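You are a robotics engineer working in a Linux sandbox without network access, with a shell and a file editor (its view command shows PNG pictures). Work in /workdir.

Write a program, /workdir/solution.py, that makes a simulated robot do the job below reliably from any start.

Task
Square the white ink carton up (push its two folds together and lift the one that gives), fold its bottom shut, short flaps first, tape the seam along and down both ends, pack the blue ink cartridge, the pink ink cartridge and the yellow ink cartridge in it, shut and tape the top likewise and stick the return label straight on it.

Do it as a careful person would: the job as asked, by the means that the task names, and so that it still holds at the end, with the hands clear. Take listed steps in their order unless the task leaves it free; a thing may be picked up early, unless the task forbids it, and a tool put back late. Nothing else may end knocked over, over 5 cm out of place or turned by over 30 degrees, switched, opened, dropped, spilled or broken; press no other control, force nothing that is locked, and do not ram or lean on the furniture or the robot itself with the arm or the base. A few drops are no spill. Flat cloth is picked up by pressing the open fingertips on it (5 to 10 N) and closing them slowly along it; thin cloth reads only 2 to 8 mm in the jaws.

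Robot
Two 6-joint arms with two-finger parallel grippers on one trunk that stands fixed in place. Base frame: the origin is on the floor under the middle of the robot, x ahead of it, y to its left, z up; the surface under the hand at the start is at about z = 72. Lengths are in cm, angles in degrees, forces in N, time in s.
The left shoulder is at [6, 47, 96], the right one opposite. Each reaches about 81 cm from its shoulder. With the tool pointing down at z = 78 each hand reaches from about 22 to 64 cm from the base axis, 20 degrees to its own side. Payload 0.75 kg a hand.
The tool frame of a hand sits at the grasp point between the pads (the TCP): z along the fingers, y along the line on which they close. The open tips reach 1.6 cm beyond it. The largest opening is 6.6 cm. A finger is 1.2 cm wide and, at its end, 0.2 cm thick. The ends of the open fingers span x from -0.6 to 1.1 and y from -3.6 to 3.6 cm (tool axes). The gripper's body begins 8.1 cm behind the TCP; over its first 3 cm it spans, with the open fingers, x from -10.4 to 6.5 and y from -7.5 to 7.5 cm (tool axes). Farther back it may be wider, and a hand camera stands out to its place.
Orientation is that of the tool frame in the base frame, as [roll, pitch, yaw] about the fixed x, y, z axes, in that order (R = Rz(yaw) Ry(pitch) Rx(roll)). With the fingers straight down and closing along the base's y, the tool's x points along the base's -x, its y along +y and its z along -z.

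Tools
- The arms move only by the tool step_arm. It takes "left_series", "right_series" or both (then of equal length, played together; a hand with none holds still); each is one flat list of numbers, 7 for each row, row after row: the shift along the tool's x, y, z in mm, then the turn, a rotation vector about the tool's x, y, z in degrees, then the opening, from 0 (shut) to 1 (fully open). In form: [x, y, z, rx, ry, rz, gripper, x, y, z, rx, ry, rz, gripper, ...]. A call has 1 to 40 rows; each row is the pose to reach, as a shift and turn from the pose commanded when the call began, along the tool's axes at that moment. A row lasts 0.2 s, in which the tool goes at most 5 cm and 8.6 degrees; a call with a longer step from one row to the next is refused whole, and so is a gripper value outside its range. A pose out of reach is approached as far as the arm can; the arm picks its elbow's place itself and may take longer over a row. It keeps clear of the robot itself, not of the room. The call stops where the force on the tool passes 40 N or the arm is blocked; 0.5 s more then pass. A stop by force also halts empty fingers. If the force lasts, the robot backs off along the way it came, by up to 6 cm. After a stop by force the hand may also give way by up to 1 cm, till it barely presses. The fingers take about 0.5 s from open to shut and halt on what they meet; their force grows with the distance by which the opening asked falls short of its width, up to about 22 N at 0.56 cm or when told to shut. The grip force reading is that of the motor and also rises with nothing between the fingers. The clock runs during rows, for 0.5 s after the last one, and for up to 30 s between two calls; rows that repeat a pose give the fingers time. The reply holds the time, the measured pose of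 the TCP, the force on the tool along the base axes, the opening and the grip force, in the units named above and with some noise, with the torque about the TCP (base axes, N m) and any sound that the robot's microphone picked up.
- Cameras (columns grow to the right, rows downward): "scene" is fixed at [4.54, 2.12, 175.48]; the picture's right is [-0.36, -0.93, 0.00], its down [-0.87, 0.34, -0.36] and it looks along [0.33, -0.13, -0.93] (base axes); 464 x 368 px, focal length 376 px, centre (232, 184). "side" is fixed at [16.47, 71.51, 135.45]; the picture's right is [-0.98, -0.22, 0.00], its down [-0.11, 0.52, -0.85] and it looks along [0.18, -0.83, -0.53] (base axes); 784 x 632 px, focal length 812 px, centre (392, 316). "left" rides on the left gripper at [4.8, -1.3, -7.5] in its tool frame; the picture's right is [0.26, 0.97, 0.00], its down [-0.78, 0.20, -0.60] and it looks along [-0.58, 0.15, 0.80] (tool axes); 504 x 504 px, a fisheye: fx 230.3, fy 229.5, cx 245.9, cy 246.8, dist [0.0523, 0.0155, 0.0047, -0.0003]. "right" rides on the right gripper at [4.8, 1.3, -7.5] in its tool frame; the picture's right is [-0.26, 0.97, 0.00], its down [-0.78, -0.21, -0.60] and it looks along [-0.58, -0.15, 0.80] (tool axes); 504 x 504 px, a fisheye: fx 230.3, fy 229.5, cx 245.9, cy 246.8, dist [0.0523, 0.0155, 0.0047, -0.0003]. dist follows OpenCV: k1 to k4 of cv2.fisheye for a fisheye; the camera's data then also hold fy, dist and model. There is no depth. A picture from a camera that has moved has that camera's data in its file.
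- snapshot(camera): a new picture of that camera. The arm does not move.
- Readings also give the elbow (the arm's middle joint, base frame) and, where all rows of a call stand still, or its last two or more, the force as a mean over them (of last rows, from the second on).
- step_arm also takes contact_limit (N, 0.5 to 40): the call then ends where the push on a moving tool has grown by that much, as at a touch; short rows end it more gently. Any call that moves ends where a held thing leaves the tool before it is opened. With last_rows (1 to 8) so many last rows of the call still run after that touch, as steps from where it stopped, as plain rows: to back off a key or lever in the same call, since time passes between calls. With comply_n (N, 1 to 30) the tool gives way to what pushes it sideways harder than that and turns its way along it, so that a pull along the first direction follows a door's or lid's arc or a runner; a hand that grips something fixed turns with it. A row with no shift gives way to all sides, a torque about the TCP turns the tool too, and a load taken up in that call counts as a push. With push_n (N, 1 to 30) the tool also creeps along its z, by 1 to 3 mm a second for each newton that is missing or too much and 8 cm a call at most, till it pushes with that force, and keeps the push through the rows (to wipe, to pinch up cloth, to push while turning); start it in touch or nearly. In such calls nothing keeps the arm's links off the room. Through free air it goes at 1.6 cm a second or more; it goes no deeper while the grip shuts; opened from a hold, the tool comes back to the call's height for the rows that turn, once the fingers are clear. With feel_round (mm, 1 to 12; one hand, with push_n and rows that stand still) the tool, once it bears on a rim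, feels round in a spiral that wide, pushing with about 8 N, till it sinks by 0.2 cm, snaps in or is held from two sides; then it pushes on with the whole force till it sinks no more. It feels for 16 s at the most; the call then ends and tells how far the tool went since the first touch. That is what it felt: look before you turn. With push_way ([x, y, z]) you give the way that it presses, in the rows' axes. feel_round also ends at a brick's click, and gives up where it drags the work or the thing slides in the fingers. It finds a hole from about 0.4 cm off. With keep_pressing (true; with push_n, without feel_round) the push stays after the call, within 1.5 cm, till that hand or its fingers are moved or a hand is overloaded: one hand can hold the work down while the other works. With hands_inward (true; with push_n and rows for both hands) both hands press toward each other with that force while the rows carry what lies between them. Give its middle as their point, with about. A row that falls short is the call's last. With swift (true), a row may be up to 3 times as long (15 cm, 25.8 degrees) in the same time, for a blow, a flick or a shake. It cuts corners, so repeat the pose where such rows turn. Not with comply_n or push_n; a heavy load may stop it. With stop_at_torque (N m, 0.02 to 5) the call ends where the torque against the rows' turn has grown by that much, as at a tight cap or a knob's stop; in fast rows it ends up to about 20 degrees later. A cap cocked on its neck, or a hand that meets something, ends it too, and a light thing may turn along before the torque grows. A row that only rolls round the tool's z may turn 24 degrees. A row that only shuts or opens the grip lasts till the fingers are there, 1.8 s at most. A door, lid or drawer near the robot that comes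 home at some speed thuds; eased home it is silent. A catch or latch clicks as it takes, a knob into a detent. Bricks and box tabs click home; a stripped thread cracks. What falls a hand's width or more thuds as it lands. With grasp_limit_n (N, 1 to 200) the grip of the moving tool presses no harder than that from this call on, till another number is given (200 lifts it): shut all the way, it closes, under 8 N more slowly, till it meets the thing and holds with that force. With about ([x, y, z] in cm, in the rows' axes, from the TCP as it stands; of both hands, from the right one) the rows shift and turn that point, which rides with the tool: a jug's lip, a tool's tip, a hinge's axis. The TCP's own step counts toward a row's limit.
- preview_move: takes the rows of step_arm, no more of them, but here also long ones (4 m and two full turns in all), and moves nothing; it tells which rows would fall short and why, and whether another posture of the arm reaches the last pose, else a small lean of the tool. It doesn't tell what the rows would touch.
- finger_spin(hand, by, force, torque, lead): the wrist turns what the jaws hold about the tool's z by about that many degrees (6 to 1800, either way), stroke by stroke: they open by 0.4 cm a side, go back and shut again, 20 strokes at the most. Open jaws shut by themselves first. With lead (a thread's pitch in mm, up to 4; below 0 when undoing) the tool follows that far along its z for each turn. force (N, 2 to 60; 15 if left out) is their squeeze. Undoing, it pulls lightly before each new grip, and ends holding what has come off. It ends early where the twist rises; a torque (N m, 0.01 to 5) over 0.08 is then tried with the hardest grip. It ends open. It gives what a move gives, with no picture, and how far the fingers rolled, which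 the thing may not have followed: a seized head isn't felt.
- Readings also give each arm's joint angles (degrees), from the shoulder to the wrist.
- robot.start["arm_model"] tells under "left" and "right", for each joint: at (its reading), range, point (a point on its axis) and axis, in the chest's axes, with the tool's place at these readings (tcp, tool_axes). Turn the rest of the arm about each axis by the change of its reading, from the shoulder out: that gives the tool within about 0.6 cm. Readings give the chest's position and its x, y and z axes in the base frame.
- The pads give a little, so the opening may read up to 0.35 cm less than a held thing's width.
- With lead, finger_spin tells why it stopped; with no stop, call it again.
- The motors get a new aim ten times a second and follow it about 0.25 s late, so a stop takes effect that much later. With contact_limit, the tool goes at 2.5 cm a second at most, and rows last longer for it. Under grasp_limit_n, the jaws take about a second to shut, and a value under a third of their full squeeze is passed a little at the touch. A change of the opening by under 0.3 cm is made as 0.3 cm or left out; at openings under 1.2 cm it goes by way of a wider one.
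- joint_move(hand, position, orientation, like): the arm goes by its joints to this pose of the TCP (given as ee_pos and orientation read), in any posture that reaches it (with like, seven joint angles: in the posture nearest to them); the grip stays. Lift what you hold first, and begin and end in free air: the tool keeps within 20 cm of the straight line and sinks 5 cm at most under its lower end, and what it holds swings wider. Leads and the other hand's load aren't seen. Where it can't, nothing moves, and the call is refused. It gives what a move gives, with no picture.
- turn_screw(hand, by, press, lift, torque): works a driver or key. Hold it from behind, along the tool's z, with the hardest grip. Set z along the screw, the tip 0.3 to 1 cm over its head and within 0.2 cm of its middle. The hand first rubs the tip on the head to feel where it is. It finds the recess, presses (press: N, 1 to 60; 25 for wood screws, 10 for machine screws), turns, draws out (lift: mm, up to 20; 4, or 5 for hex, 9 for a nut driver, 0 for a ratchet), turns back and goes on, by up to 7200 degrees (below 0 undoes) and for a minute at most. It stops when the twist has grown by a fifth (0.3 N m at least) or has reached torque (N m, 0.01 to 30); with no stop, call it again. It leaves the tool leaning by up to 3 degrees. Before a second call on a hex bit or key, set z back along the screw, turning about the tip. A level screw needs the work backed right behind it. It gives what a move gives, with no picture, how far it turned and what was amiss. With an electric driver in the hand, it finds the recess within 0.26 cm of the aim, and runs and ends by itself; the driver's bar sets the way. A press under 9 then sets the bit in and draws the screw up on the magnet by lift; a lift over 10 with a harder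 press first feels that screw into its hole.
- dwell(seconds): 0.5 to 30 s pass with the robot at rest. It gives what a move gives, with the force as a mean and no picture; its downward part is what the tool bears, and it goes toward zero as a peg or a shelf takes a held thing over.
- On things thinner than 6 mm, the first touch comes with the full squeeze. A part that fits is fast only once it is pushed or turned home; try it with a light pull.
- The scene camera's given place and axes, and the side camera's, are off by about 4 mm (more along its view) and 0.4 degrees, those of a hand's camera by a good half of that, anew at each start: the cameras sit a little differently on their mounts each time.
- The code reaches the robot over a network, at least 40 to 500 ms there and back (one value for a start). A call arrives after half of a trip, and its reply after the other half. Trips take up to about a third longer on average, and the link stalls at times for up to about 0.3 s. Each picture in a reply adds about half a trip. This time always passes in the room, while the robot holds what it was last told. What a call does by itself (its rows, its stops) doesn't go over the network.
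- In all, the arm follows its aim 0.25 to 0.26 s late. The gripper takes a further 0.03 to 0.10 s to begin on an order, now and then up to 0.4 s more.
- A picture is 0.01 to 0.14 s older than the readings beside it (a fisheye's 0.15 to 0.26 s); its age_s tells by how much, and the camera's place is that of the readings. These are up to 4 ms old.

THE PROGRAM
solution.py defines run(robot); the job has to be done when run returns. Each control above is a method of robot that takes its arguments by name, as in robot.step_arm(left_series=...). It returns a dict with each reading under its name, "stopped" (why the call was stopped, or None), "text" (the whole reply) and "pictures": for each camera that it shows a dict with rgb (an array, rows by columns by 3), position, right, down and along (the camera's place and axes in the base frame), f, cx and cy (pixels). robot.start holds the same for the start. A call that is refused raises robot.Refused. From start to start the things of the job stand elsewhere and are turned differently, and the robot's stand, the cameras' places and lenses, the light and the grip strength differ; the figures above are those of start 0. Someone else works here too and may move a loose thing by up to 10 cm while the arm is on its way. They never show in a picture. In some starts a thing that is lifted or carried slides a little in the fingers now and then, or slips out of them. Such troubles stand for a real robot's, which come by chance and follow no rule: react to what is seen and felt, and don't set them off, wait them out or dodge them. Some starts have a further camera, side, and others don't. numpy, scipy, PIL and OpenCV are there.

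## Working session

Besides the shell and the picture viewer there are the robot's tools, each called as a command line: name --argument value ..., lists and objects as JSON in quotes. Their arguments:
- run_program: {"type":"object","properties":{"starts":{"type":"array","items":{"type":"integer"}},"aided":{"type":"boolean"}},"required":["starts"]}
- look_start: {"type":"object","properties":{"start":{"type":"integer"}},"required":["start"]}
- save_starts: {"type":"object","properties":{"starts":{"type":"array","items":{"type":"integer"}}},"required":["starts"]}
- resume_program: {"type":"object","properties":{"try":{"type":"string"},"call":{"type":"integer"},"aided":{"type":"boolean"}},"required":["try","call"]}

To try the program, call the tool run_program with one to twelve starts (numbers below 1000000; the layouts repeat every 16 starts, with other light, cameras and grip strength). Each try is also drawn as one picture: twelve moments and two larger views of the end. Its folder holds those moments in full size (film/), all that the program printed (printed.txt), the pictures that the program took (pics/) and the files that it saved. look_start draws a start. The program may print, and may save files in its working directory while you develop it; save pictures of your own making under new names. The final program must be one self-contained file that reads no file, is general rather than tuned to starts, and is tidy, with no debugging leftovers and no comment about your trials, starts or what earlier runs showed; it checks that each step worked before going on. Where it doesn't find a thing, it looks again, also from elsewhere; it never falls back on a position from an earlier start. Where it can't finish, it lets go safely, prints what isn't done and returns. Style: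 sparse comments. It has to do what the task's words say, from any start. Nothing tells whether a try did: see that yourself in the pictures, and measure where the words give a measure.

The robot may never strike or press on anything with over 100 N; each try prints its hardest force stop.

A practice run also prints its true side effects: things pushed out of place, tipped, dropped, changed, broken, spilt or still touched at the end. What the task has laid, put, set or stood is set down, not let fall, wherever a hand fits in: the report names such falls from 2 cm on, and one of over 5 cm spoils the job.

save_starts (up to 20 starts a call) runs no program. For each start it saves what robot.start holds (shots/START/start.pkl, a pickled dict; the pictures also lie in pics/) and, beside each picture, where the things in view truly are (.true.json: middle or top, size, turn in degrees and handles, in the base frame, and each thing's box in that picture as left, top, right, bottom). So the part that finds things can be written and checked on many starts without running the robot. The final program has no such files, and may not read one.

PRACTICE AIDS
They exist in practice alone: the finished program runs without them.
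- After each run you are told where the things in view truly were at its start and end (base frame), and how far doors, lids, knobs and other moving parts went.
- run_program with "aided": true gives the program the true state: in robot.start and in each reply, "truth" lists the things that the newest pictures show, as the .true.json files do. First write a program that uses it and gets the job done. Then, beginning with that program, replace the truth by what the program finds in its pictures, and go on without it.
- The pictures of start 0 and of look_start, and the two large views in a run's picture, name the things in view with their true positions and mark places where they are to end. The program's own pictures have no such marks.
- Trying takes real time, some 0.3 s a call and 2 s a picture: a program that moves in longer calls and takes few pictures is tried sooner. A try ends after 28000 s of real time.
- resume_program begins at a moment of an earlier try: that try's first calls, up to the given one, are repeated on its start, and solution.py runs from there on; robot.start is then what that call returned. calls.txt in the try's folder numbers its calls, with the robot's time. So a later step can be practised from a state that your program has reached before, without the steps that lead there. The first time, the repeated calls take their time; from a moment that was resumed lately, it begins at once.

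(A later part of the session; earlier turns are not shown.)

View /workdir/runs/086_start20/film.png

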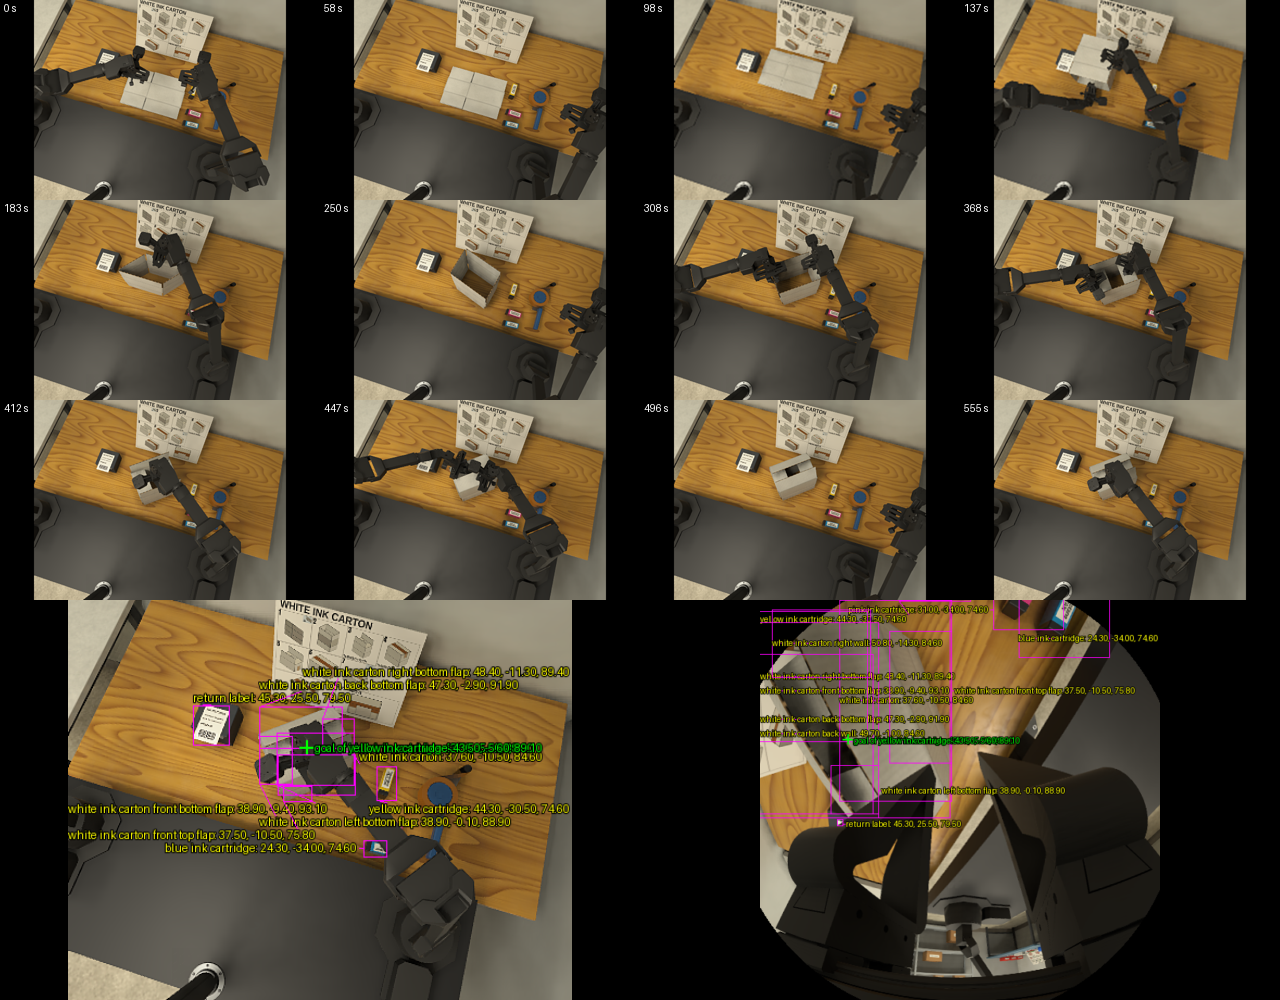

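```bash
cd /workdir; for s in 24 27 31 19 23 25 0 21 17 26 20; do echo "== $s"; awk '/^ck after 1/{f=1} /^ck after 2/{f=0} f' runs/086_start$s/out.txt | grep -A4 -m1 'pressed' | cut -c1-200; done
```

```text
== 24
159pressed l 42.8,-6.9,90.4 lag -0.4,0.1,-0.5 F 3,-3,16 | r 35.0,-13.2,94.2 lag 0.0,0.1,0.1 F 1,-0,-0 |  C=[35.0, -12.3, 84.6]/-50/90 bb=90 bt=1 fb=1 lb=96 LW=87 rb=94
  choose fingertip [90 31  0] 0.3
164half l 42.7,-6.9,90.3 lag -0.3,0.1,-0.3 F 3,-2,16 | r 36.7,-11.5,95.1 lag 0.4,0.2,-0.2 F -7,-5,-2 |  C=[36.7, -10.9, 84.6]/-50/91 bb=90 bt=16 fb=7 ft=-2 lb=96 LW=87 rb=94
165folded l 42.6,-6.9,90.0 lag -0.2,0.1,-0.1 F 1,-1,14 | r 39.5,-9.0,91.3 lag -0.2,-0.5,-1.7 F 1,0,9 |  C=[37.1, -10.5, 84.6]/-50/91 bb=90 bt=19 fb=67 ft=-1 lb=96 LW=87 rb=94
169shut l 44.2,-5.3,99.7 lag -0.1,-0.0,0.5 F -3,2,-3 | r 37.4,-10.9,99.6 lag 0.3,0.1,0.6 F -2,-2,-3 |  C=[37.2, -10.5, 84.6]/-48/90 bb=53 bt=8 fb=38 ft=-1 lb=96 LW=88 rb=89
== 27
172pressed l 41.9,-6.9,90.3 lag 0.0,0.2,-0.3 F 1,-1,14 | r 34.5,-13.1,94.6 lag -0.0,0.1,-0.3 F -2,-1,0 |  C=[33.9, -12.7, 84.7]/-51/90 bb=90 bt=2 fb=1 lb=98 LW=87 rb=93
  choose fingertip [90 31  0] 0.3
177half l 41.7,-6.8,89.8 lag 0.2,0.1,0.1 F 3,-3,12 | r 36.2,-11.3,94.8 lag 0.4,0.1,0.1 F -5,-3,-2 |  C=[35.8, -11.1, 84.7]/-50/91 bb=90 bt=18 fb=5 ft=-1 lb=98 LW=87 rb=93
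178folded l 41.9,-6.7,89.8 lag -0.0,0.0,0.2 F 4,0,14 | r 39.0,-8.8,91.4 lag -0.3,-0.6,-1.7 F -3,-4,15 |  C=[35.9, -11.0, 84.6]/-50/91 bb=90 bt=19 fb=67 ft=-2 lb=98 LW=87 rb=93
182shut l 43.4,-5.4,100.2 lag 0.2,0.1,0.0 F -5,3,-2 | r 36.9,-10.8,99.7 lag 0.2,0.1,0.5 F -0,0,-1 |  C=[36.2, -11.0, 84.6]/-51/90 bb=53 bt=8 fb=38 ft=-1 lb=98 LW=89 rb=93
== 31
171pressed l 42.6,-6.9,90.5 lag -0.2,0.1,-0.6 F 2,-2,16 | r 35.1,-13.2,94.2 lag -0.1,0.0,0.1 F 0,0,1 |  C=[34.5, -13.0, 84.6]/-50/90 bb=90 bt=2 fb=1 lb=97 LW=87 rb=97
  choose fingertip [90 31  0] 0.3
176half l 42.5,-6.9,90.1 lag -0.1,0.1,-0.2 F 2,-2,17 | r 36.8,-11.5,95.1 lag 0.3,0.1,-0.1 F -5,-4,-2 |  C=[36.2, -11.5, 84.6]/-50/91 bb=90 bt=17 fb=6 ft=-1 lb=97 LW=87 rb=97
177folded l 42.6,-6.8,90.1 lag -0.2,-0.0,-0.1 F -1,2,14 | r 39.4,-9.0,91.4 lag -0.2,-0.5,-1.7 F 0,-1,12 |  C=[36.3, -11.4, 84.6]/-50/91 bb=90 bt=18 fb=68 ft=-2 lb=97 LW=87 rb=97
181shut l 43.8,-5.4,99.5 lag 0.1,0.1,0.8 F 2,-3,1 | r 37.5,-11.0,99.7 lag 0.1,0.1,0.5 F -1,-1,-2 |  C=[36.4, -11.5, 84.6]/-50/90 bb=53 bt=7 fb=39 ft=-1 lb=97 LW=89 rb=93
== 19
168pressed l 42.7,-6.6,90.4 lag -0.3,-0.0,-0.4 F 2,-2,16 | r 34.9,-13.0,94.5 lag 0.1,0.0,-0.2 F 1,-0,-0 |  C=[34.6, -12.5, 84.6]/-50/90 bb=90 bt=1 fb=1 ft=2 lb=96 LW=88 rb=90
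  choose fingertip [90 31  0] 0.3
173half l 42.6,-6.5,90.2 lag -0.2,-0.1,-0.2 F 1,-1,15 | r 36.8,-11.3,95.0 lag 0.4,0.2,-0.1 F -8,-5,-3 |  C=[36.4, -11.0, 84.6]/-50/91 bb=90 bt=16 fb=7 ft=-2 lb=96 LW=88 rb=90
174folded l 42.6,-6.5,89.9 lag -0.2,-0.1,0.1 F 3,-3,15 | r 39.5,-8.7,91.4 lag -0.2,-0.6,-1.8 F -2,-1,14 |  C=[36.7, -10.7, 84.6]/-50/91 bb=90 bt=19 fb=67 ft=-1 lb=95 LW=88 rb=90
178shut l 44.0,-5.1,100.0 lag 0.1,-0.0,0.2 F -2,1,-1 | r 37.4,-10.7,99.7 lag 0.2,-0.0,0.6 F -0,-0,-2 |  C=[36.8, -10.8, 84.6]/-49/90 bb=53 bt=9 fb=38 ft=-1 lb=95 LW=88 rb=88
== 23
169pressed l 42.2,-6.4,90.3 lag 0.1,-0.1,-0.3 F -4,4,15 | r 34.9,-12.9,94.2 lag 0.0,-0.0,0.1 F -1,-2,-1 |  C=[34.9, -12.5, 84.6]/-49/90 bb=90 bt=1 fb=1 lb=99 LW=88 rb=90
  choose fingertip [90 31  0] 0.3
174half l 42.2,-6.6,90.1 lag 0.2,0.1,-0.2 F -2,2,14 | r 36.7,-11.3,95.3 lag 0.4,0.2,-0.4 F -6,-5,-2 |  C=[36.6, -11.0, 84.6]/-49/91 bb=90 bt=17 fb=6 ft=-2 lb=99 LW=88 rb=90
175folded l 42.2,-6.5,89.8 lag 0.1,0.0,0.1 F -1,-1,13 | r 39.4,-8.6,91.4 lag -0.2,-0.5,-1.7 F -1,-1,9 |  C=[36.8, -10.8, 84.6]/-49/91 bb=90 bt=19 fb=67 ft=-2 lb=99 LW=88
179shut l 43.9,-5.2,99.8 lag 0.1,0.2,0.5 F -3,2,-2 | r 37.3,-10.6,99.9 lag 0.3,-0.0,0.4 F -0,0,-1 |  C=[37.0, -10.7, 84.6]/-49/90 bb=53 bt=8 fb=38 ft=-1 lb=99 LW=88 rb=90
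== 25
174pressed l 42.0,-6.3,90.2 lag -0.1,0.0,-0.2 F -0,1,15 | r 34.3,-12.6,94.5 lag 0.0,0.1,-0.2 F -1,-0,-1 |  C=[34.5, -12.5, 84.6]/-51/90 bb=90 bt=1 fb=1 ft=2 lb=96 LW=87 rb=95
  choose fingertip [90 31  0] 0.3
179half l 41.9,-6.2,90.0 lag -0.0,-0.0,-0.1 F 2,-2,14 | r 36.3,-11.0,95.3 lag 0.2,0.3,-0.4 F -5,-4,-1 |  C=[36.3, -11.1, 84.6]/-51/91 bb=90 bt=17 fb=7 ft=-2 lb=96 LW=87 rb=95
180folded l 41.9,-6.1,89.7 lag -0.0,-0.1,0.2 F 2,-2,13 | r 39.2,-8.5,91.5 lag -0.5,-0.4,-1.8 F 0,-1,13 |  bb=90 bt=19 fb=67 ft=-1 lb=96 LW=88 rb=95
184shut l 43.4,-4.8,99.4 lag 0.1,-0.1,0.9 F -2,1,-2 | r 36.9,-10.4,99.7 lag 0.1,0.1,0.5 F -1,-0,-3 |  bb=53 bt=8 fb=38 ft=-1 lb=96 LW=88 rb=94
== 0
195pressed l 42.7,-7.0,90.4 lag 0.1,0.2,-0.5 F -1,1,15 | r 35.3,-12.9,94.4 lag 0.0,-0.2,-0.1 F -0,0,-1 |  C=[35.1, -12.7, 84.6]/-51/90 bb=90 bt=1 fb=1 lb=98 LW=87 rb=96
  choose fingertip [90 31  0] 0.3
200half l 42.7,-7.0,90.0 lag 0.2,0.2,-0.1 F -0,1,14 | r 37.2,-11.6,94.9 lag 0.2,0.3,0.1 F -4,-5,-2 |  C=[36.7, -11.3, 84.7]/-51/91 bb=90 bt=15 fb=7 ft=-1 lb=98 LW=87 rb=96
201folded l 43.1,-6.6,89.9 lag -0.3,-0.2,0.0 F 0,5,15 | r 40.0,-9.1,91.4 lag -0.4,-0.4,-1.7 F -2,-2,11 |  C=[37.1, -11.0, 84.6]/-51/91 bb=90 bt=18 fb=67 ft=-3 lb=98 LW=87
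205shut l 44.1,-5.6,99.9 lag 0.3,0.2,0.4 F -3,1,-2 | r 38.0,-10.9,99.7 lag -0.0,0.1,0.6 F 0,-1,-2 |  C=[37.0, -11.2, 84.6]/-50/90 bb=53 bt=8 fb=38 lb=98 LW=88 rb=93
== 21
169pressed l 42.4,-5.9,90.4 lag -0.2,-0.1,-0.4 F 0,-0,16 | r 34.5,-12.3,94.3 lag 0.1,0.1,-0.0 F 0,0,0 |  C=[34.1, -12.1, 84.6]/-50/90 bb=90 bt=1 fb=1 ft=1 lb=96 LW=88 rb=91
  choose fingertip [90 31  0] 0.3
174half l 42.3,-5.9,90.2 lag -0.2,-0.1,-0.2 F 0,1,15 | r 36.4,-10.7,95.1 lag 0.3,0.3,-0.1 F -5,-5,-1 |  C=[35.9, -10.7, 84.6]/-50/91 bb=90 bt=17 fb=7 ft=-2 lb=96 LW=88 rb=91
175folded l 42.4,-5.8,89.9 lag -0.3,-0.3,0.1 F 2,0,14 | r 39.3,-8.2,91.4 lag -0.3,-0.4,-1.8 F -1,-0,12 |  C=[36.3, -10.2, 84.6]/-50/91 bb=90 bt=19 fb=66 ft=-2 lb=96 LW=88
179shut l 43.9,-4.5,99.9 lag -0.1,-0.2,0.4 F -2,2,-2 | r 37.2,-10.1,99.9 lag 0.1,0.1,0.4 F -1,-1,-3 |  C=[36.5, -10.2, 84.6]/-51/90 bb=53 bt=8 fb=37 ft=-1 lb=96 LW=89 rb=91
== 17
174pressed l 42.2,-6.4,90.5 lag -0.0,0.3,-0.5 F -2,1,14 | r 34.4,-12.2,94.3 lag 0.1,0.1,0.0 F 0,0,1 |  C=[33.7, -12.2, 84.6]/-53/90 bb=90 bt=1 fb=1 ft=1 lb=96 LW=87 rb=90
  choose fingertip [90 31  0] 0.3
179half l 42.2,-6.4,90.1 lag 0.0,0.3,-0.1 F 2,-1,14 | r 36.5,-10.4,95.3 lag 0.2,0.1,-0.4 F -7,-4,1 |  C=[35.7, -10.7, 84.6]/-53/91 bb=90 bt=15 fb=7 ft=-2 lb=96 LW=87 rb=90
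180folded l 42.7,-6.0,90.0 lag -0.5,-0.1,-0.0 F 3,5,14 | r 39.2,-8.1,92.5 lag -0.3,-0.6,-2.9 F -8,-10,21 |  C=[36.2, -10.3, 84.6]/-53/91 bb=90 bt=19 fb=50 ft=-2 lb=96 LW=87 rb=90
184shut l 43.8,-5.0,100.1 lag 0.1,0.2,0.2 F -3,1,-2 | r 37.2,-10.0,99.9 lag -0.0,0.0,0.4 F -0,-1,-3 |  C=[36.1, -10.5, 84.6]/-52/90 bb=53 bt=8 fb=33 lb=96 LW=88 rb=90
== 26
171pressed l 42.5,-6.5,90.5 lag -0.1,-0.0,-0.6 F 1,-2,16 | r 34.6,-12.6,94.3 lag 0.2,-0.1,-0.0 F -1,-1,1 |  C=[34.2, -12.4, 84.7]/-52/90 bb=90 bt=1 fb=1 ft=1 lb=96 LW=87 rb=92
  choose fingertip [90 31  0] 0.3
176half l 42.4,-6.4,90.1 lag -0.0,-0.1,-0.1 F 3,-3,15 | r 36.8,-11.0,95.0 lag 0.1,0.2,-0.0 F -4,-4,-2 |  C=[36.3, -10.7, 84.6]/-52/91 bb=90 bt=18 fb=6 ft=-1 lb=96 LW=87 rb=92
177folded l 42.7,-6.1,90.0 lag -0.3,-0.4,-0.1 F 2,4,16 | r 39.3,-8.8,92.3 lag -0.2,-0.3,-2.7 F -8,-10,20 |  C=[36.6, -10.5, 84.6]/-52/91 bb=90 bt=19 fb=51 ft=-2 lb=96 lt=1 LW=87 rb=92
181shut l 44.1,-5.1,100.0 lag -0.1,-0.1,0.2 F -3,2,-3 | r 37.4,-10.6,99.6 lag -0.0,0.1,0.6 F 1,2,-1 |  C=[36.7, -10.7, 84.6]/-51/90 bb=53 bt=9 fb=28 ft=-1 lb=96 lt=1 LW=88 rb=92
== 20
169pressed l 42.5,-6.3,90.3 lag 0.2,-0.2,-0.4 F 1,-0,13 | r 35.1,-12.7,94.2 lag 0.1,0.0,0.1 F 0,1,1 |  C=[34.6, -12.7, 84.6]/-51/90 bb=90 bt=1 fb=1 ft=2 lb=96 LW=89 rb=90
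  choose fingertip [90 31  0] 0.3
174half l 42.4,-6.3,90.0 lag 0.3,-0.2,-0.0 F 2,-1,13 | r 37.2,-11.2,95.1 lag 0.2,0.3,-0.2 F -7,-6,-3 |  C=[36.5, -11.3, 84.7]/-51/91 bb=90 bt=13 fb=7 ft=-1 lb=96 LW=89 rb=92
175folded l 43.0,-5.8,89.7 lag -0.2,-0.7,0.3 F 6,1,12 | r 39.9,-8.8,92.2 lag -0.3,-0.3,-2.5 F -9,-9,16 |  C=[37.3, -10.6, 84.6]/-51/91 bb=90 bt=19 fb=48 ft=-2 lb=95 LW=89 rb=93
179shut l 44.1,-5.0,100.5 lag 0.3,-0.1,-0.3 F 0,-1,-0 | r 37.9,-10.6,99.6 lag -0.1,0.1,0.6 F 2,2,-1 |  C=[37.6, -10.5, 84.6]/-50/90 bb=53 bt=8 fb=26 ft=-1 lb=95 LW=89 rb=89
```

```bash
cd /workdir; for s in 085_start0 085_start10 085_start5 078_start0 081_start1; do echo "== $s"; awk '/^ck after 1/{f=1} /^ck after 2/{f=0} f' runs/$s/out.txt | grep -B4 -A6 -m1 'pressed' | cut -c1-200; done
```

```text
== 085_start0
188pinched l 30.0,52.1,108.0 lag -0.2,0.0,0.1 F 1,-0,0 | r 34.9,-12.9,94.3 lag -0.0,-0.0,-0.0 F 0,0,0 |  C=[34.7, -12.5, 84.7]/-50/90 bb=-1 ft=1 lb=99 LW=88 rb=94
  choose fingertip [270  50 180] 1.1
191half l 45.8,-3.7,95.3 lag -1.2,-1.0,-0.3 F 10,-1,4 | r 34.9,-12.9,94.4 lag 0.1,0.0,-0.1 F -3,-1,-0 |  C=[34.5, -12.7, 84.7]/-50/90 bb=14 fb=2 ft=1 lb=99 LW=87 rb=94
192folded l 42.2,-6.9,90.6 lag 0.1,0.3,-0.7 F 2,-1,3 | r 34.9,-13.0,94.3 lag 0.1,0.1,-0.0 F -0,-1,-0 |  C=[34.6, -12.7, 84.6]/-50/90 bb=88 bt=1 fb=1 lb=99 LW=87 rb=94
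195pressed l 42.1,-6.7,90.4 lag 0.2,0.1,-0.4 F 3,-2,18 | r 34.9,-13.0,94.3 lag 0.0,0.1,-0.0 F -2,-1,0 |  C=[34.6, -12.6, 84.6]/-50/90 bb=90 bt=1 fb=1 lb=99 LW=87 rb=94
  choose fingertip [90 31  0] 0.3
200half l 42.1,-6.6,90.0 lag 0.2,-0.0,-0.0 F 3,-2,17 | r 36.6,-11.2,94.8 lag 0.4,0.2,0.2 F -6,-5,-3 |  C=[36.4, -11.1, 84.6]/-50/91 bb=90 bt=16 fb=6 ft=-1 lb=99 LW=87 rb=94
201folded l 42.4,-6.4,89.9 lag -0.0,-0.2,0.0 F 3,-1,16 | r 39.4,-8.7,91.4 lag -0.2,-0.6,-1.8 F -2,-2,11 |  C=[36.6, -10.9, 84.6]/-50/91 bb=90 bt=18 fb=67 ft=-2 lb=99 LW=88
205shut l 43.6,-5.3,99.6 lag 0.4,0.1,0.6 F -3,3,-2 | r 37.4,-10.8,99.5 lag 0.2,0.1,0.7 F -1,-0,-2 |  C=[36.5, -11.1, 84.6]/-50/90 bb=53 bt=8 fb=38 lb=99 LW=88 rb=94
ck round 207 t 508 real 950
find q0.93 carton 42.6,-6.5,129.8,86.3,93,68,96,40 err 0.2,-0.3,-0.2,-3.7,nan,nan,nan,nan | off 1.8,1.4,-0.5 
== 085_start10
162pinched l 29.9,52.0,108.0 lag -0.1,0.0,0.0 F 1,-1,1 | r 35.2,-13.1,94.2 lag -0.1,0.2,0.1 F 1,1,1 |  C=[34.7, -12.5, 84.6]/-50/90 lb=98 LW=88 rb=92
  choose fingertip [270  50 180] 1.1
165half l 46.1,-3.7,95.8 lag -1.4,-0.9,-0.8 F 7,1,3 | r 35.2,-13.1,94.2 lag -0.0,0.2,0.1 F -1,-1,3 |  C=[34.6, -12.6, 84.6]/-50/90 bb=13 bt=1 fb=1 ft=1 lb=98 LW=87 rb=92
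166folded l 43.2,-6.3,91.4 lag -0.8,-0.1,-1.4 F 5,-4,4 | r 35.1,-13.1,94.2 lag -0.0,0.3,0.1 F -0,0,2 |  C=[34.6, -12.7, 84.6]/-50/90 bb=81 bt=1 fb=1 ft=2 lb=98 LW=88 rb=92
169pressed l 42.7,-6.4,90.5 lag -0.3,-0.1,-0.6 F 1,-0,16 | r 35.1,-13.1,94.2 lag -0.0,0.3,0.1 F -0,-0,2 |  C=[34.6, -12.6, 84.6]/-50/90 bb=90 bt=1 fb=1 ft=2 lb=98 LW=88 rb=92
  choose fingertip [90 31  0] 0.3
174half l 42.6,-6.4,90.3 lag -0.2,-0.1,-0.4 F -1,1,14 | r 36.9,-11.1,95.1 lag 0.3,0.0,-0.2 F -3,-3,-1 |  C=[36.4, -11.1, 84.6]/-50/91 bb=90 bt=17 fb=7 ft=-2 lb=98 LW=88 rb=92
175folded l 42.6,-6.4,90.1 lag -0.1,-0.1,-0.1 F 1,-1,14 | r 39.5,-8.6,91.5 lag -0.2,-0.6,-1.8 F -0,-0,13 |  C=[36.6, -10.8, 84.6]/-50/91 bb=90 bt=18 fb=68 ft=-1 lb=98 LW=88 rb=92
179shut l 44.2,-4.9,100.0 lag -0.1,-0.2,0.3 F 2,-1,-1 | r 37.5,-10.6,99.7 lag 0.2,-0.0,0.5 F -3,-1,-2 |  C=[36.8, -10.7, 84.6]/-50/90 bb=53 bt=8 fb=38 ft=-1 lb=98 LW=88 rb=92
ck round 181 t 448 real 858
find q0.93 carton 43.0,-6.0,130.8,87.1,91,69,93,40 err 0.3,-0.2,0.8,-2.9,nan,nan,nan,nan | off 2.1,1.8,-0.4 
== 085_start5
162pinched l 29.9,52.0,107.8 lag -0.0,0.0,0.2 F 2,0,1 | r 34.8,-13.0,94.2 lag -0.1,-0.0,0.1 F -0,-0,0 |  C=[46.4, -2.9, 84.7]/131/90 bt=1 lb=92 LW=88 rb=97
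  choose fingertip [270  50 180] 1.1
165half l 45.7,-3.7,95.1 lag -1.4,-1.1,-0.1 F 9,0,3 | r 34.7,-13.1,94.2 lag 0.0,0.1,0.1 F -3,-3,0 |  C=[46.4, -3.3, 84.6]/130/90 bb=2 bt=1 fb=13 ft=1 lb=92 LW=87 rb=97
166folded l 42.3,-6.6,90.4 lag -0.2,-0.1,-0.5 F 1,-0,4 | r 34.7,-13.1,94.2 lag 0.0,0.0,0.1 F -2,-1,0 |  C=[46.5, -3.3, 84.6]/130/90 bb=1 bt=1 fb=89 lb=92 LW=87 rb=97
169pressed l 42.2,-6.6,90.3 lag -0.1,-0.1,-0.3 F -1,1,16 | r 34.7,-13.1,94.2 lag -0.0,0.0,0.1 F -0,-0,-0 |  C=[46.5, -3.3, 84.6]/130/90 bb=1 bt=1 fb=90 lb=92 LW=87 rb=97
  choose fingertip [90 31  0] 0.3
174half l 42.2,-6.5,89.9 lag -0.1,-0.2,0.1 F 2,-2,15 | r 36.7,-11.4,95.3 lag 0.2,0.2,-0.4 F -6,-5,-2 |  C=[48.4, -1.6, 84.2]/130/88 bb=4 bt=-1 fb=90 lb=92 LW=87 rb=97
175folded l 42.2,-6.5,89.8 lag -0.1,-0.2,0.1 F 0,-2,16 | r 39.2,-9.1,91.5 lag -0.2,-0.3,-1.8 F -2,-2,12 |  C=[48.4, -1.6, 84.2]/130/88 bb=67 bt=-1 fb=90 lb=92 LW=87 rb=97
179shut l 43.8,-5.0,99.5 lag -0.0,-0.2,0.7 F -1,1,-1 | r 37.4,-10.9,99.8 lag -0.1,0.1,0.5 F -1,0,-1 |  C=[48.4, -1.3, 84.6]/131/90 bb=38 bt=-1 fb=53 ft=9 lb=92 LW=88 rb=97
ck round 181 t 444 real 846
find q0.95 carton 42.5,-6.3,130.8,87.6,90,70,93,40 err -0.1,0.1,-0.2,-2.4,nan,nan,nan,nan | off 2.0,1.7,-0.0 
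== 078_start0
155pinched l 29.9,51.7,108.3 lag -0.0,0.3,-0.2 F 1,-0,0 | r 35.4,-12.0,94.5 lag -0.2,-0.1,-0.2 F -0,2,-1 |  C=[35.1, -11.6, 84.7]/-48/90 ft=1 lb=97 LW=88 rb=91
  choose fingertip [270  50 270] 0.8
158half l 46.4,-2.6,95.4 lag -1.6,-1.0,-0.6 F 8,1,2 | r 35.3,-12.1,94.5 lag -0.1,-0.1,-0.2 F -2,-3,2 |  C=[34.9, -11.7, 84.6]/-48/89 bb=13 bt=1 fb=3 ft=1 lb=97 LW=87 rb=91
159folded l 43.7,-5.1,91.1 lag -0.7,-0.1,-1.1 F 6,-1,4 | r 35.3,-12.1,94.5 lag -0.0,-0.0,-0.2 F -2,-1,1 |  C=[34.8, -11.8, 84.6]/-48/90 bb=77 bt=2 fb=3 ft=2 lb=97 LW=87 rb=91
162pressed l 43.7,-5.0,90.9 lag -0.7,-0.2,-0.9 F 2,-2,7 | r 35.3,-12.1,94.5 lag -0.0,-0.0,-0.2 F -2,0,0 |  C=[34.8, -11.8, 84.6]/-48/90 bb=80 bt=2 fb=2 ft=1 lb=97 LW=88 rb=91
  choose fingertip [ 90  22 330] 0.2
167half l 43.4,-5.0,90.3 lag -0.4,-0.2,-0.4 F 1,1,5 | r 37.1,-10.7,95.1 lag 0.1,0.4,-0.4 F -4,-4,-1 |  C=[36.0, -10.6, 85.3]/-48/93 bb=89 bt=10 fb=7 lb=97 LW=88 rb=91
168folded l 43.4,-5.0,90.1 lag -0.4,-0.2,-0.1 F 2,2,6 | r 39.2,-9.0,89.8 lag -0.2,0.2,-0.1 F 1,-1,0 |  C=[39.6, -8.3, 84.7]/-45/90 bb=85 bt=2 fb=7 lb=97 LW=87 rb=91
172shut l 44.0,-4.3,100.1 lag 0.1,0.1,0.2 F -1,1,-1 | r 37.8,-10.1,99.7 lag -0.0,0.3,0.6 F -2,-1,-3 |  C=[39.8, -8.2, 84.6]/-44/90 bb=50 bt=2 fb=1 lb=97 LW=87 rb=91
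ck round 174 t 428 real 644
find q0.91 carton 45.5,-3.0,136.5,86.6,93,52,91,0 err 0.4,-0.3,0.5,-3.4,nan,nan,nan,nan | off 4.5,4.0,4.8 
== 081_start1awk: fatal: cannot open file `runs/081_start1/out.txt' for reading: No such file or directory
```

```bash
cd /workdir; ls runs/086_start20/*.png runs/086_start20/pics 2>/dev/null | tail -60 | tr '\n' ' ' | cut -c1-1500; cat dev/e59.py; cat dev/dbg.py
```

```text
123_scene.json 123_scene.png 132_scene.json 132_scene.png 134_scene.json 134_scene.png 137_scene.json 137_scene.png 143_side.json 143_side.png 144_scene.json 144_scene.png 151_side.json 151_side.png 152_scene.json 152_scene.png 158_scene.json 158_scene.png 165_side.json 165_side.png 166_scene.json 166_scene.png 171_side.json 171_side.png 172_scene.json 172_scene.png 176_scene.json 176_scene.png 179_scene.json 179_scene.png 181_scene.json 181_scene.png 184_scene.json 184_scene.png 188_side.json 188_side.png 189_scene.json 189_scene.png 191_scene.json 191_scene.png 197_side.json 197_side.png 198_scene.json 198_scene.png 201_side.json 201_side.png 202_scene.json 202_scene.png 204_scene.json 204_scene.png 206_scene.json 206_scene.png 214_scene.json 214_scene.png 216_scene.json 216_scene.png 224_scene.json 224_scene.png 226_scene.json 226_scene.png 
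def run(robot):
    for k, n in ((1, 9), (2, 6), (3, 4), (4, 3), (5, 11), (6, 4), (7, 4), (8, 3)):
        STEPS[k] = (*STEPS[k][:2], n)
    rig = Rig(robot)
    rig.has_side = 'side' in robot.start['pictures']
    yellow = [t['centre'] for t in robot.start.get('truth') or [] if t['name'].startswith('yellow')]
    if yellow and abs(yellow[0][0] - 37.7) + abs(yellow[0][1] + 34) < 0.5:
        plain, n = check_hold, [0]
        def topple(rig, width):
            n[0] += 'cartridge' in rig.held
            if n[0] == 6 and 'cartridge' in rig.held:
                print('  TOPPLE')
                T = rig.right.goal
                rig.go(right=shifted(T, -4 * Z) @ pose(R=rot(X, 0)), speed=1.5)
                rig.go(right=shifted(T, -4 * Z) @ pose(R=rot(X, 42)), speed=1.5)
                rig.jaws(right=1); rig.go(right=T); rig.jaws(right=0)
            n[0] += n[0] == 3
            plain(rig, width)
        globals()['check_hold'] = topple
    for k, (name, step, rounds) in enumerate(STEPS):
        print('####', k, name)
        def timed(rig):
            if time.time() - T0 > 4000: raise Failed('real time')
            return step(rig)
        try: persist(rig, timed, rounds)
        except Failed as why: return print('FAILED', why)
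        if k in (3, 7): peek(rig)
        rig.save('after %d' % k)


import pickle, builtins, os, time
T0 = time.time()
np.set_printoptions(precision=2, suppress=True, linewidth=200)
_out = open('out.txt', 'w')
def print(*a, **k):
    builtins.print(*a, **k, file=_out, flush=True)
_Rig = Rig
class Rig(_Rig):
    calls = -1
    ignore = ()
    has_side = False
    quiet = False
    last_truth = {}
    def read(self, r):
        self.calls += 1
        with open('replies.txt', 'a') as f: f.write('#%d\n' % self.calls + r['text'] + '\n\n')
        extra = [l[:170] for l in r['text'].split('\n') if l and not re.match(r'(left|right)_|chest|stops so far|time_s|(left|right) joints allow|picture|heard: (rip|snap)', l)]
        if extra and self.calls: print('  !!', self.calls, extra)
        return super().read(r)
    def plan(self, goals, speed, turn):
        rows = super().plan(goals, speed, turn)
        for h in goals:
            Q = np.array([r[h] for r in rows])
            if overrun(Q).any(): print('  !! limits', h, Q.min(0), Q.max(0))
            P = np.array([apply(chain(h, q)[0], hull(self.arms[h].grip)) for q in Q])
            boxes = {'platform': (pose([-10, 0, 80]), np.array([25, 70, 3.5]))}
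            c = clearance(P, boxes['platform'])
            if c.min() < 0.3: print('  !! near platform', h, '%.1f' % c.min())
        return rows
    def snap(self, cam, tag):
        r = self.robot.snapshot(camera=cam)
        p = r['pictures'][cam]
        self.calls += 1
        self.last_truth = r
        pickle.dump(dict(cam=self.placed(cam, p).__dict__, pic=p, at={h: a.at for h, a in self.arms.items()}, q={h: a.q for h, a in self.arms.items()}, truth=r.get('truth')), open(f'{tag}_{cam}.pkl', 'wb'))
        cv2.imwrite(f'{tag}_{cam}.png', p['rgb'][..., ::-1])
        return r
    def picture(self, cam):
        return self.placed(cam, self.snap(cam, 'p%03d' % (self.calls + 1))['pictures'][cam])
    def save(self, tag):
        more = {k: v for k, v in self.__dict__.items() if k not in ('robot', 'arms', 'left', 'right', 'reply', 'last_truth', 'things', 'home', 'doubted')}
        pack = lambda t: t and (type(t).__name__, {k: v for k, v in t.__dict__.items() if k != 'view'})
        pickle.dump(dict(arms={h: dict(a.__dict__) for h, a in self.arms.items()}, more=more, things={n: pack(t) for n, t in self.things.items()},
                         home=pack(self.home), doubted=None), open(f'ck_{self.calls}.pkl', 'wb'))
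        print('ck', tag, self.calls, 't', round(self.reply['time_s']), 'real', round(time.time() - T0))
    def load(self, path):
        d = pickle.load(open('/workdir/runs/' + path, 'rb'))
        for h, a in self.arms.items():
            for k in set(d['arms'][h]) - {'reading', 'angles', 'opening', 'force'}: setattr(a, k, d['arms'][h][k])
        self.__dict__.update(d['more'])
        def unpack(p):
            if p:
                t = object.__new__(globals()[p[0]]); t.__dict__.update(p[1]); return t
        self.things = {n: unpack(p) for n, p in d['things'].items()}
        self.home, self.doubted = unpack(d['home']), {}
        for t in self.things.values():
            if isinstance(t, Cartridge) and not hasattr(t, 'half'): t.__init__(t.colour, CARTRIDGE, *t.numbers)
        return self
SHORT = {'left wall': 'LW', 'right wall': 'RW', 'back wall': 'BW', 'left bottom flap': 'lb', 'right bottom flap': 'rb', 'front bottom flap': 'fb', 'back bottom flap': 'bb', 'left top flap': 'lt', 'right top flap': 'rt', 'front top flap': 'ft', 'back top flap': 'bt'}
def state(r):
    s = ''
    for t in sorted(r.get('truth') or [], key=lambda t: t['name']):
        n = t['name'].replace('white ink carton', '').strip()
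        if n in SHORT and round(t['now']) and n not in ('back wall', 'right wall'): s += ' %s=%d' % (SHORT[n], round(t['now']))
        elif n == '': s += ' C=%s/%d/%d' % (t['centre'], t['yaw'], t['tilt'])
    return s
def rep(rig, tag, cam=None, hands=HANDS, frame=np.eye(4)):
    r = rig.reply
    for c in (cam or '').split(): r = rig.snap(c, tag)
    f = lambda v, n=1: ','.join('%.*f' % (n, x) for x in v)
    print(tag, *['%s %s lag %s F %s |' % (h[0], f(apply(inverse(frame), rig.arms[h].tip)), f(rig.arms[h].lag @ frame[:3, :3]), f(rig.arms[h].force, 0)) for h in hands], state(r))
def thing(r, name):
    for t in r['truth']:
        if t['name'] == name: return t
def gun_in_tool(rig, r):
    t = thing(r, 'blue tape gun')
    c, h = apply(inverse(rig.right.at), [t['centre'], t['handles'][0]])
    side = np.sign(c[1] - h[1])
    d = c - h
    u = unit([d[0], 0, d[2]])
    v = side * Y
    R = np.column_stack([u, v, np.cross(u, v)])
    a = math.degrees(math.atan2(d @ v, d @ u) - math.atan2(1.75, 9.35))
    R = R @ rot(Z, a)
    return pose(c - R @ [-13.75, 5.1, 0], R)
def trace(rig, tag, cam='scene'):
    if rig.quiet: cam = ''
    cam = ' '.join(c for c in cam.split() if c != 'side' or rig.has_side)
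    rep(rig, '%03d%s' % (rig.calls, tag.replace(' ', '')), cam)
def report(rig, what, thing, guess, how):
    if thing is None: return print('  !!', what, guess.name, 'not seen %.2f' % rig.fitted)
    print(what, 'q%.2f' % thing.quality, compare(rig.last_truth.get('truth'), thing), '| off', ','.join('%.1f' % v for v in thing.numbers[:3] - guess.numbers[:3]), how or '')
def run_steps(rig, first=0, last=99):
    if not first: rig.has_side = 'side' in rig.robot.start['pictures']
    for k, (name, step, rounds) in enumerate(STEPS):
        if first <= k <= last:
            print('####', k, name)
            rig.step = k
            try: persist(rig, step, rounds)
            except Failed as why: return print('FAILED', why)
            rig.save('after %d' % k)
def seam_report(seam, goal, push):
    rig = seam.rig
    G = inverse(seam.frame) @ rig.right.at @ seam.hold
    f = lambda v, n=1: ','.join('%.*f' % (n, x) for x in v)
    print(' %d %s p%s at %s ang %.0f,%.0f,%.0f' % (rig.calls, f(goal), f(push[::2], 0), f(seam.at), math.degrees(math.atan2(-G[0, 0], -G[2, 0])), math.degrees(math.asin(G[1, 0])), math.degrees(math.asin(G[1, 1]))),
          'lag', f(seam.lag), 'fit', f(rig.fitted[[0, 2, 3]], 0), f(rig.fitted[4:6]), '%.2f' % rig.fitted[6], 'o%.2f F' % rig.right.opening, f(rig.right.force @ seam.frame[:3, :3], 0), *''.join(rig.sounds).replace(',', '').split())
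def peek(rig):
    """Pictures of both end walls."""
    carton = rig.things['carton']
    for hand in HANDS:
        F = carton.frame @ FACING[hand]
        def stages(d, az, tilt, roll):
            R = toward(az, tilt, roll)
            return {hand: [F @ tip_pose([11 + d, 0, 9], R)]}
        look = lambda d, az, tilt, roll: 5 * (1 - toward(az, tilt, roll) @ [-0.58, 0, 0.8] @ unit([-d, 0, -18]))
        option, cost = choose(rig, itertools.product((9, 12), range(0, 360, 30), (0, 20, 40), range(0, 360, 30)), stages, rig.room(), 1, dislike=look)
        rig.swing(**stages(*option), grip={hand: 1})
        rig.snap(hand, '%03dpeek' % rig.calls)
        rig.swing(**PARKED)
```

```bash
cd /workdir; awk '/^#### 1/{f=1} f' runs/086_start30/out.txt | cut -c1-260 | head -60
```

```text
#### 1 square the carton up
find q0.87 carton 80.0,8.0,22.4,11.6 | off -0.0,-0.0,-0.0 
  choose squeeze [20 90] 78.4 | r strain 78.0 q [ 16.  69.  11.  22.  71. -14.]..[26. 81. 11. 30. 83. -3.] spare -20.7
  choose squeeze [-20  47  90] 36.1 | l strain 33.0 q [-45.  78.  11.  38.  53.  27.]..[-43.  86.  11.  41.  61.  33.] spare -5.5 leaflet@0 -0.0 9@4 0.3
  choose draw [280  14 180] 51.9 | l strain 51.2 q [ -34.   38.   11.  -15.   44. -144.]..[ -22.   81.   80.   -8.   84. -124.] spare -12.1
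  choose draw [20 14  0] 87.2 | r strain 86.2 q [ 21.  33.  11.  -7.  36. -22.]..[37. 80. 87.  5. 82. 22.] spare -23.5 leaflet@3 0.5
  !! limits left [ -22.11  -30.     11.23   -8.13   83.84 -144.42] [ 12.    73.53 112.     0.    85.     0.  ]
  !! limits right [-12.   -30.    11.23   0.    81.78 -21.13] [ 21.39  73.92 112.     5.02  85.     0.  ]
  !! 35 ['right hand out of reach, approached as far as the arm can: row 19 (row 19: joint 2 at its end (1 is at the shoulder); short by 1.2 cm and 1.0 degrees)']
confirm q0.87 carton 80.0,8.0,23.1,12.2 err 33.7,3.2,26.5,10.2 | off -0.0,-0.0,0.7 scene
  !! limits left [ -22.11   66.14   11.23   -8.72   76.8  -143.39] [ -20.9    80.63   19.54   -8.3    84.61 -137.8 ]
  !! limits right [ 19.27  67.22  11.23   4.69  75.66 -21.68] [ 21.39  80.06  17.04   5.13  83.33 -19.8 ]
  !! 37 ['left hand out of reach, approached as far as the arm can: row 5 (row 5: joint 2 at its end (1 is at the shoulder); short by 1.2 cm and 1.0 degrees)']
  !! limits left [ -22.11   75.47   11.23   -8.43   76.8  -143.39] [ -21.52   80.63   11.23   -8.3    81.02 -140.68]
  !! limits right [ 20.41  75.47  11.23   4.83  75.66 -21.68] [ 21.39  80.06  11.23   5.13  79.52 -20.47]
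  !! 38 ['right hand out of reach, approached as far as the arm can: row 1 (row 1: joint 2 at its end (1 is at the shoulder); short by 1.1 cm and 1.0 degrees)']
  !! limits left [ -33.53   47.28   11.23  -14.75   43.54 -143.39] [ -21.78   80.63   80.4    -8.3    79.12 -123.59]
  !! limits right [ 20.87  43.36  11.23  -7.01  35.99 -21.68] [37.25 80.06 87.47  5.13 77.62 22.45]
  !! 39 ['left hand out of reach, approached as far as the arm can: row 1 (row 1: joint 2 at its end (1 is at the shoulder); short by 0.8 cm and 1.0 degrees)']
039drawn l 64.4,20.3,75.7 lag 0.9,-0.7,-0.2 F -2,0,2 | r 65.4,-22.5,75.5 lag 0.9,0.5,-0.0 F 2,1,4 |  C=[46.3, 4.8, 72.2]/-93/0 LW=2
  !! limits left [ -33.53   47.28   11.23  -14.75   43.54 -142.1 ] [ -21.87   78.47   80.4    -8.35   78.52 -123.59]
  !! limits right [ 21.02  43.36  11.23  -7.01  35.99 -21.05] [37.25 78.33 87.47  4.97 77.04 22.45]
ck round 42 t 82 real 181
find q0.85 carton 46.9,4.8,-3.6,5.2 | off -2.6,-1.2,-3.6 
  choose squeeze [ 0 90] 2.6 | r strain 0.2 leaflet@8 0.1
  choose squeeze [  0  44 -90] 1.3
  choose draw [280   5 180] 0.7
  choose draw [ 80  14 180] 0.4
confirm q0.80 carton 46.8,4.8,-3.6,7.7 err 0.5,-0.0,-0.2,5.7 | off -0.0,-0.1,-0.1 scene
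049drawn l 48.1,12.6,73.1 lag 0.4,0.4,-0.3 F -7,3,11 | r 48.3,-17.6,73.4 lag 0.2,0.1,-0.3 F -10,-4,14 |  C=[48.4, 4.8, 72.2]/-90/0 LW=2
ck round 52 t 109 real 236
find q0.88 carton 79.7,7.5,23.7,11.8 | off 30.2,2.5,23.7 
  choose squeeze [20 90] 80.3 | r strain 79.1 q [ 16.  70.  11.  23.  72. -16.]..[26. 81. 11. 31. 84. -4.] spare -21.1
  choose squeeze [-20  47 -90] 36.9 | l strain 33.6 q [ -45.   78.   11. -141.  -62.   25.]..[ -43.   86.   11. -138.  -54.   31.] spare -5.7 leaflet@0 0.3 9@4 -0.1
  choose draw [300  14 180] 49.6 | l strain 49.0 q [ -36.   37.   11.   -9.   39. -168.]..[ -24.   81.   82.   -3.   82. -150.] spare -11.1
  choose draw [ 0 14  0] 85.6 | r strain 85.4 q [ 22.  34.  11. -14.  39.  -2.]..[38. 80. 87.  0. 81. 48.] spare -23.3
  !! limits left [ -24.18  -30.     11.23   -2.95   81.63 -167.78] [ 12.    73.45 112.     0.    85.     0.  ]
  !! limits right [-12.   -30.    11.23   0.    80.87  -1.49] [ 22.2   73.9  112.     0.36  85.     0.  ]
  !! limits left [ -24.18   73.45   11.23   -2.95   81.63 -167.78] [ -24.18   73.45   11.23   -2.95   81.63 -167.78]
  !! limits right [22.2  73.9  11.23  0.36 80.87 -1.49] [22.2  73.9  11.23  0.36 80.87 -1.49]
  !! limits left [ -24.18   73.45   11.23   -2.95   81.63 -167.78] [ -24.18   73.45   11.23   -2.95   81.63 -167.78]
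  !! limits right [22.2  73.9  11.23  0.36 80.87 -1.49] [22.2  73.9  11.23  0.36 80.87 -1.49]
Again: an arm did not get where it should.
  !! limits left [ -24.18   73.45   11.23   -2.95   81.63 -167.78] [ -24.18   73.45   11.23   -2.95   81.63 -167.78]
  !! limits right [22.2  73.9  11.23  0.36 80.87 -1.49] [22.2  73.9  11.23  0.36 80.87 -1.49]
  !! limits left [ -24.18   67.87   11.23   -2.95   81.63 -168.07] [ -24.18   73.45   11.23   -2.92   87.2  -167.78]
  !! limits right [22.2  68.32 11.23  0.36 80.87 -1.49] [22.2  73.9  11.23  0.36 86.46 -1.45]
ck round 59 t 133 real 270
find q0.86 carton 80.4,8.2,22.5,10.5 | off 0.7,0.6,-1.2 
  choose squeeze [20 90] 80.9 | r strain 79.7 q [ 16.  70.  11.  23.  71. -15.]..[26. 81. 11. 30. 83. -3.] spare -21.3
  choose squeeze [-20  47 -90] 36.6 | l strain 32.6 q [ -44.   78.   11. -142.  -60.   27.]..[ -42.   86.   11. -139.  -53.   33.] spare -5.3 leaflet@0 0.1 9@4 -0.1
  choose draw [300  14 180] 51.1 | l strain 50.4 q [ -36.   37.   11.   -9.   39. -166.]..[ -23.   81.   82.   -3.   82. -150.] spare -11.6
  choose draw [ 0 14  0] 87.0 | r strain 86.9 q [ 22.  34.  11. -14.  39.  -0.]..[38. 80. 87.  0. 81. 48.] spare -23.7
  !! limits left [ -23.29  -30.     11.23   -3.43   81.7  -165.73] [ 12.    73.49 112.     0.    85.     0.  ]
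  !! limits right [-12.   -30.    11.23   0.    80.84  -0.04] [ 22.49  73.93 112.     0.01  85.     0.  ]
  !! limits left [ -23.29   73.49   11.23   -3.43   81.7  -165.73] [ -23.29   73.49   11.23   -3.43   81.7  -165.73]
  !! limits right [22.49 73.93 11.23  0.01 80.84 -0.04] [22.49 73.93 11.23  0.01 80.84 -0.04]
  !! limits left [ -23.29   73.49   11.23   -3.43   81.7  -165.73] [ -23.29   73.49   11.23   -3.43   81.7  -165.73]
  !! limits right [22.49 73.93 11.23  0.01 80.84 -0.04] [22.49 73.93 11.23  0.01 80.84 -0.04]
Again: an arm did not get where it should.
```

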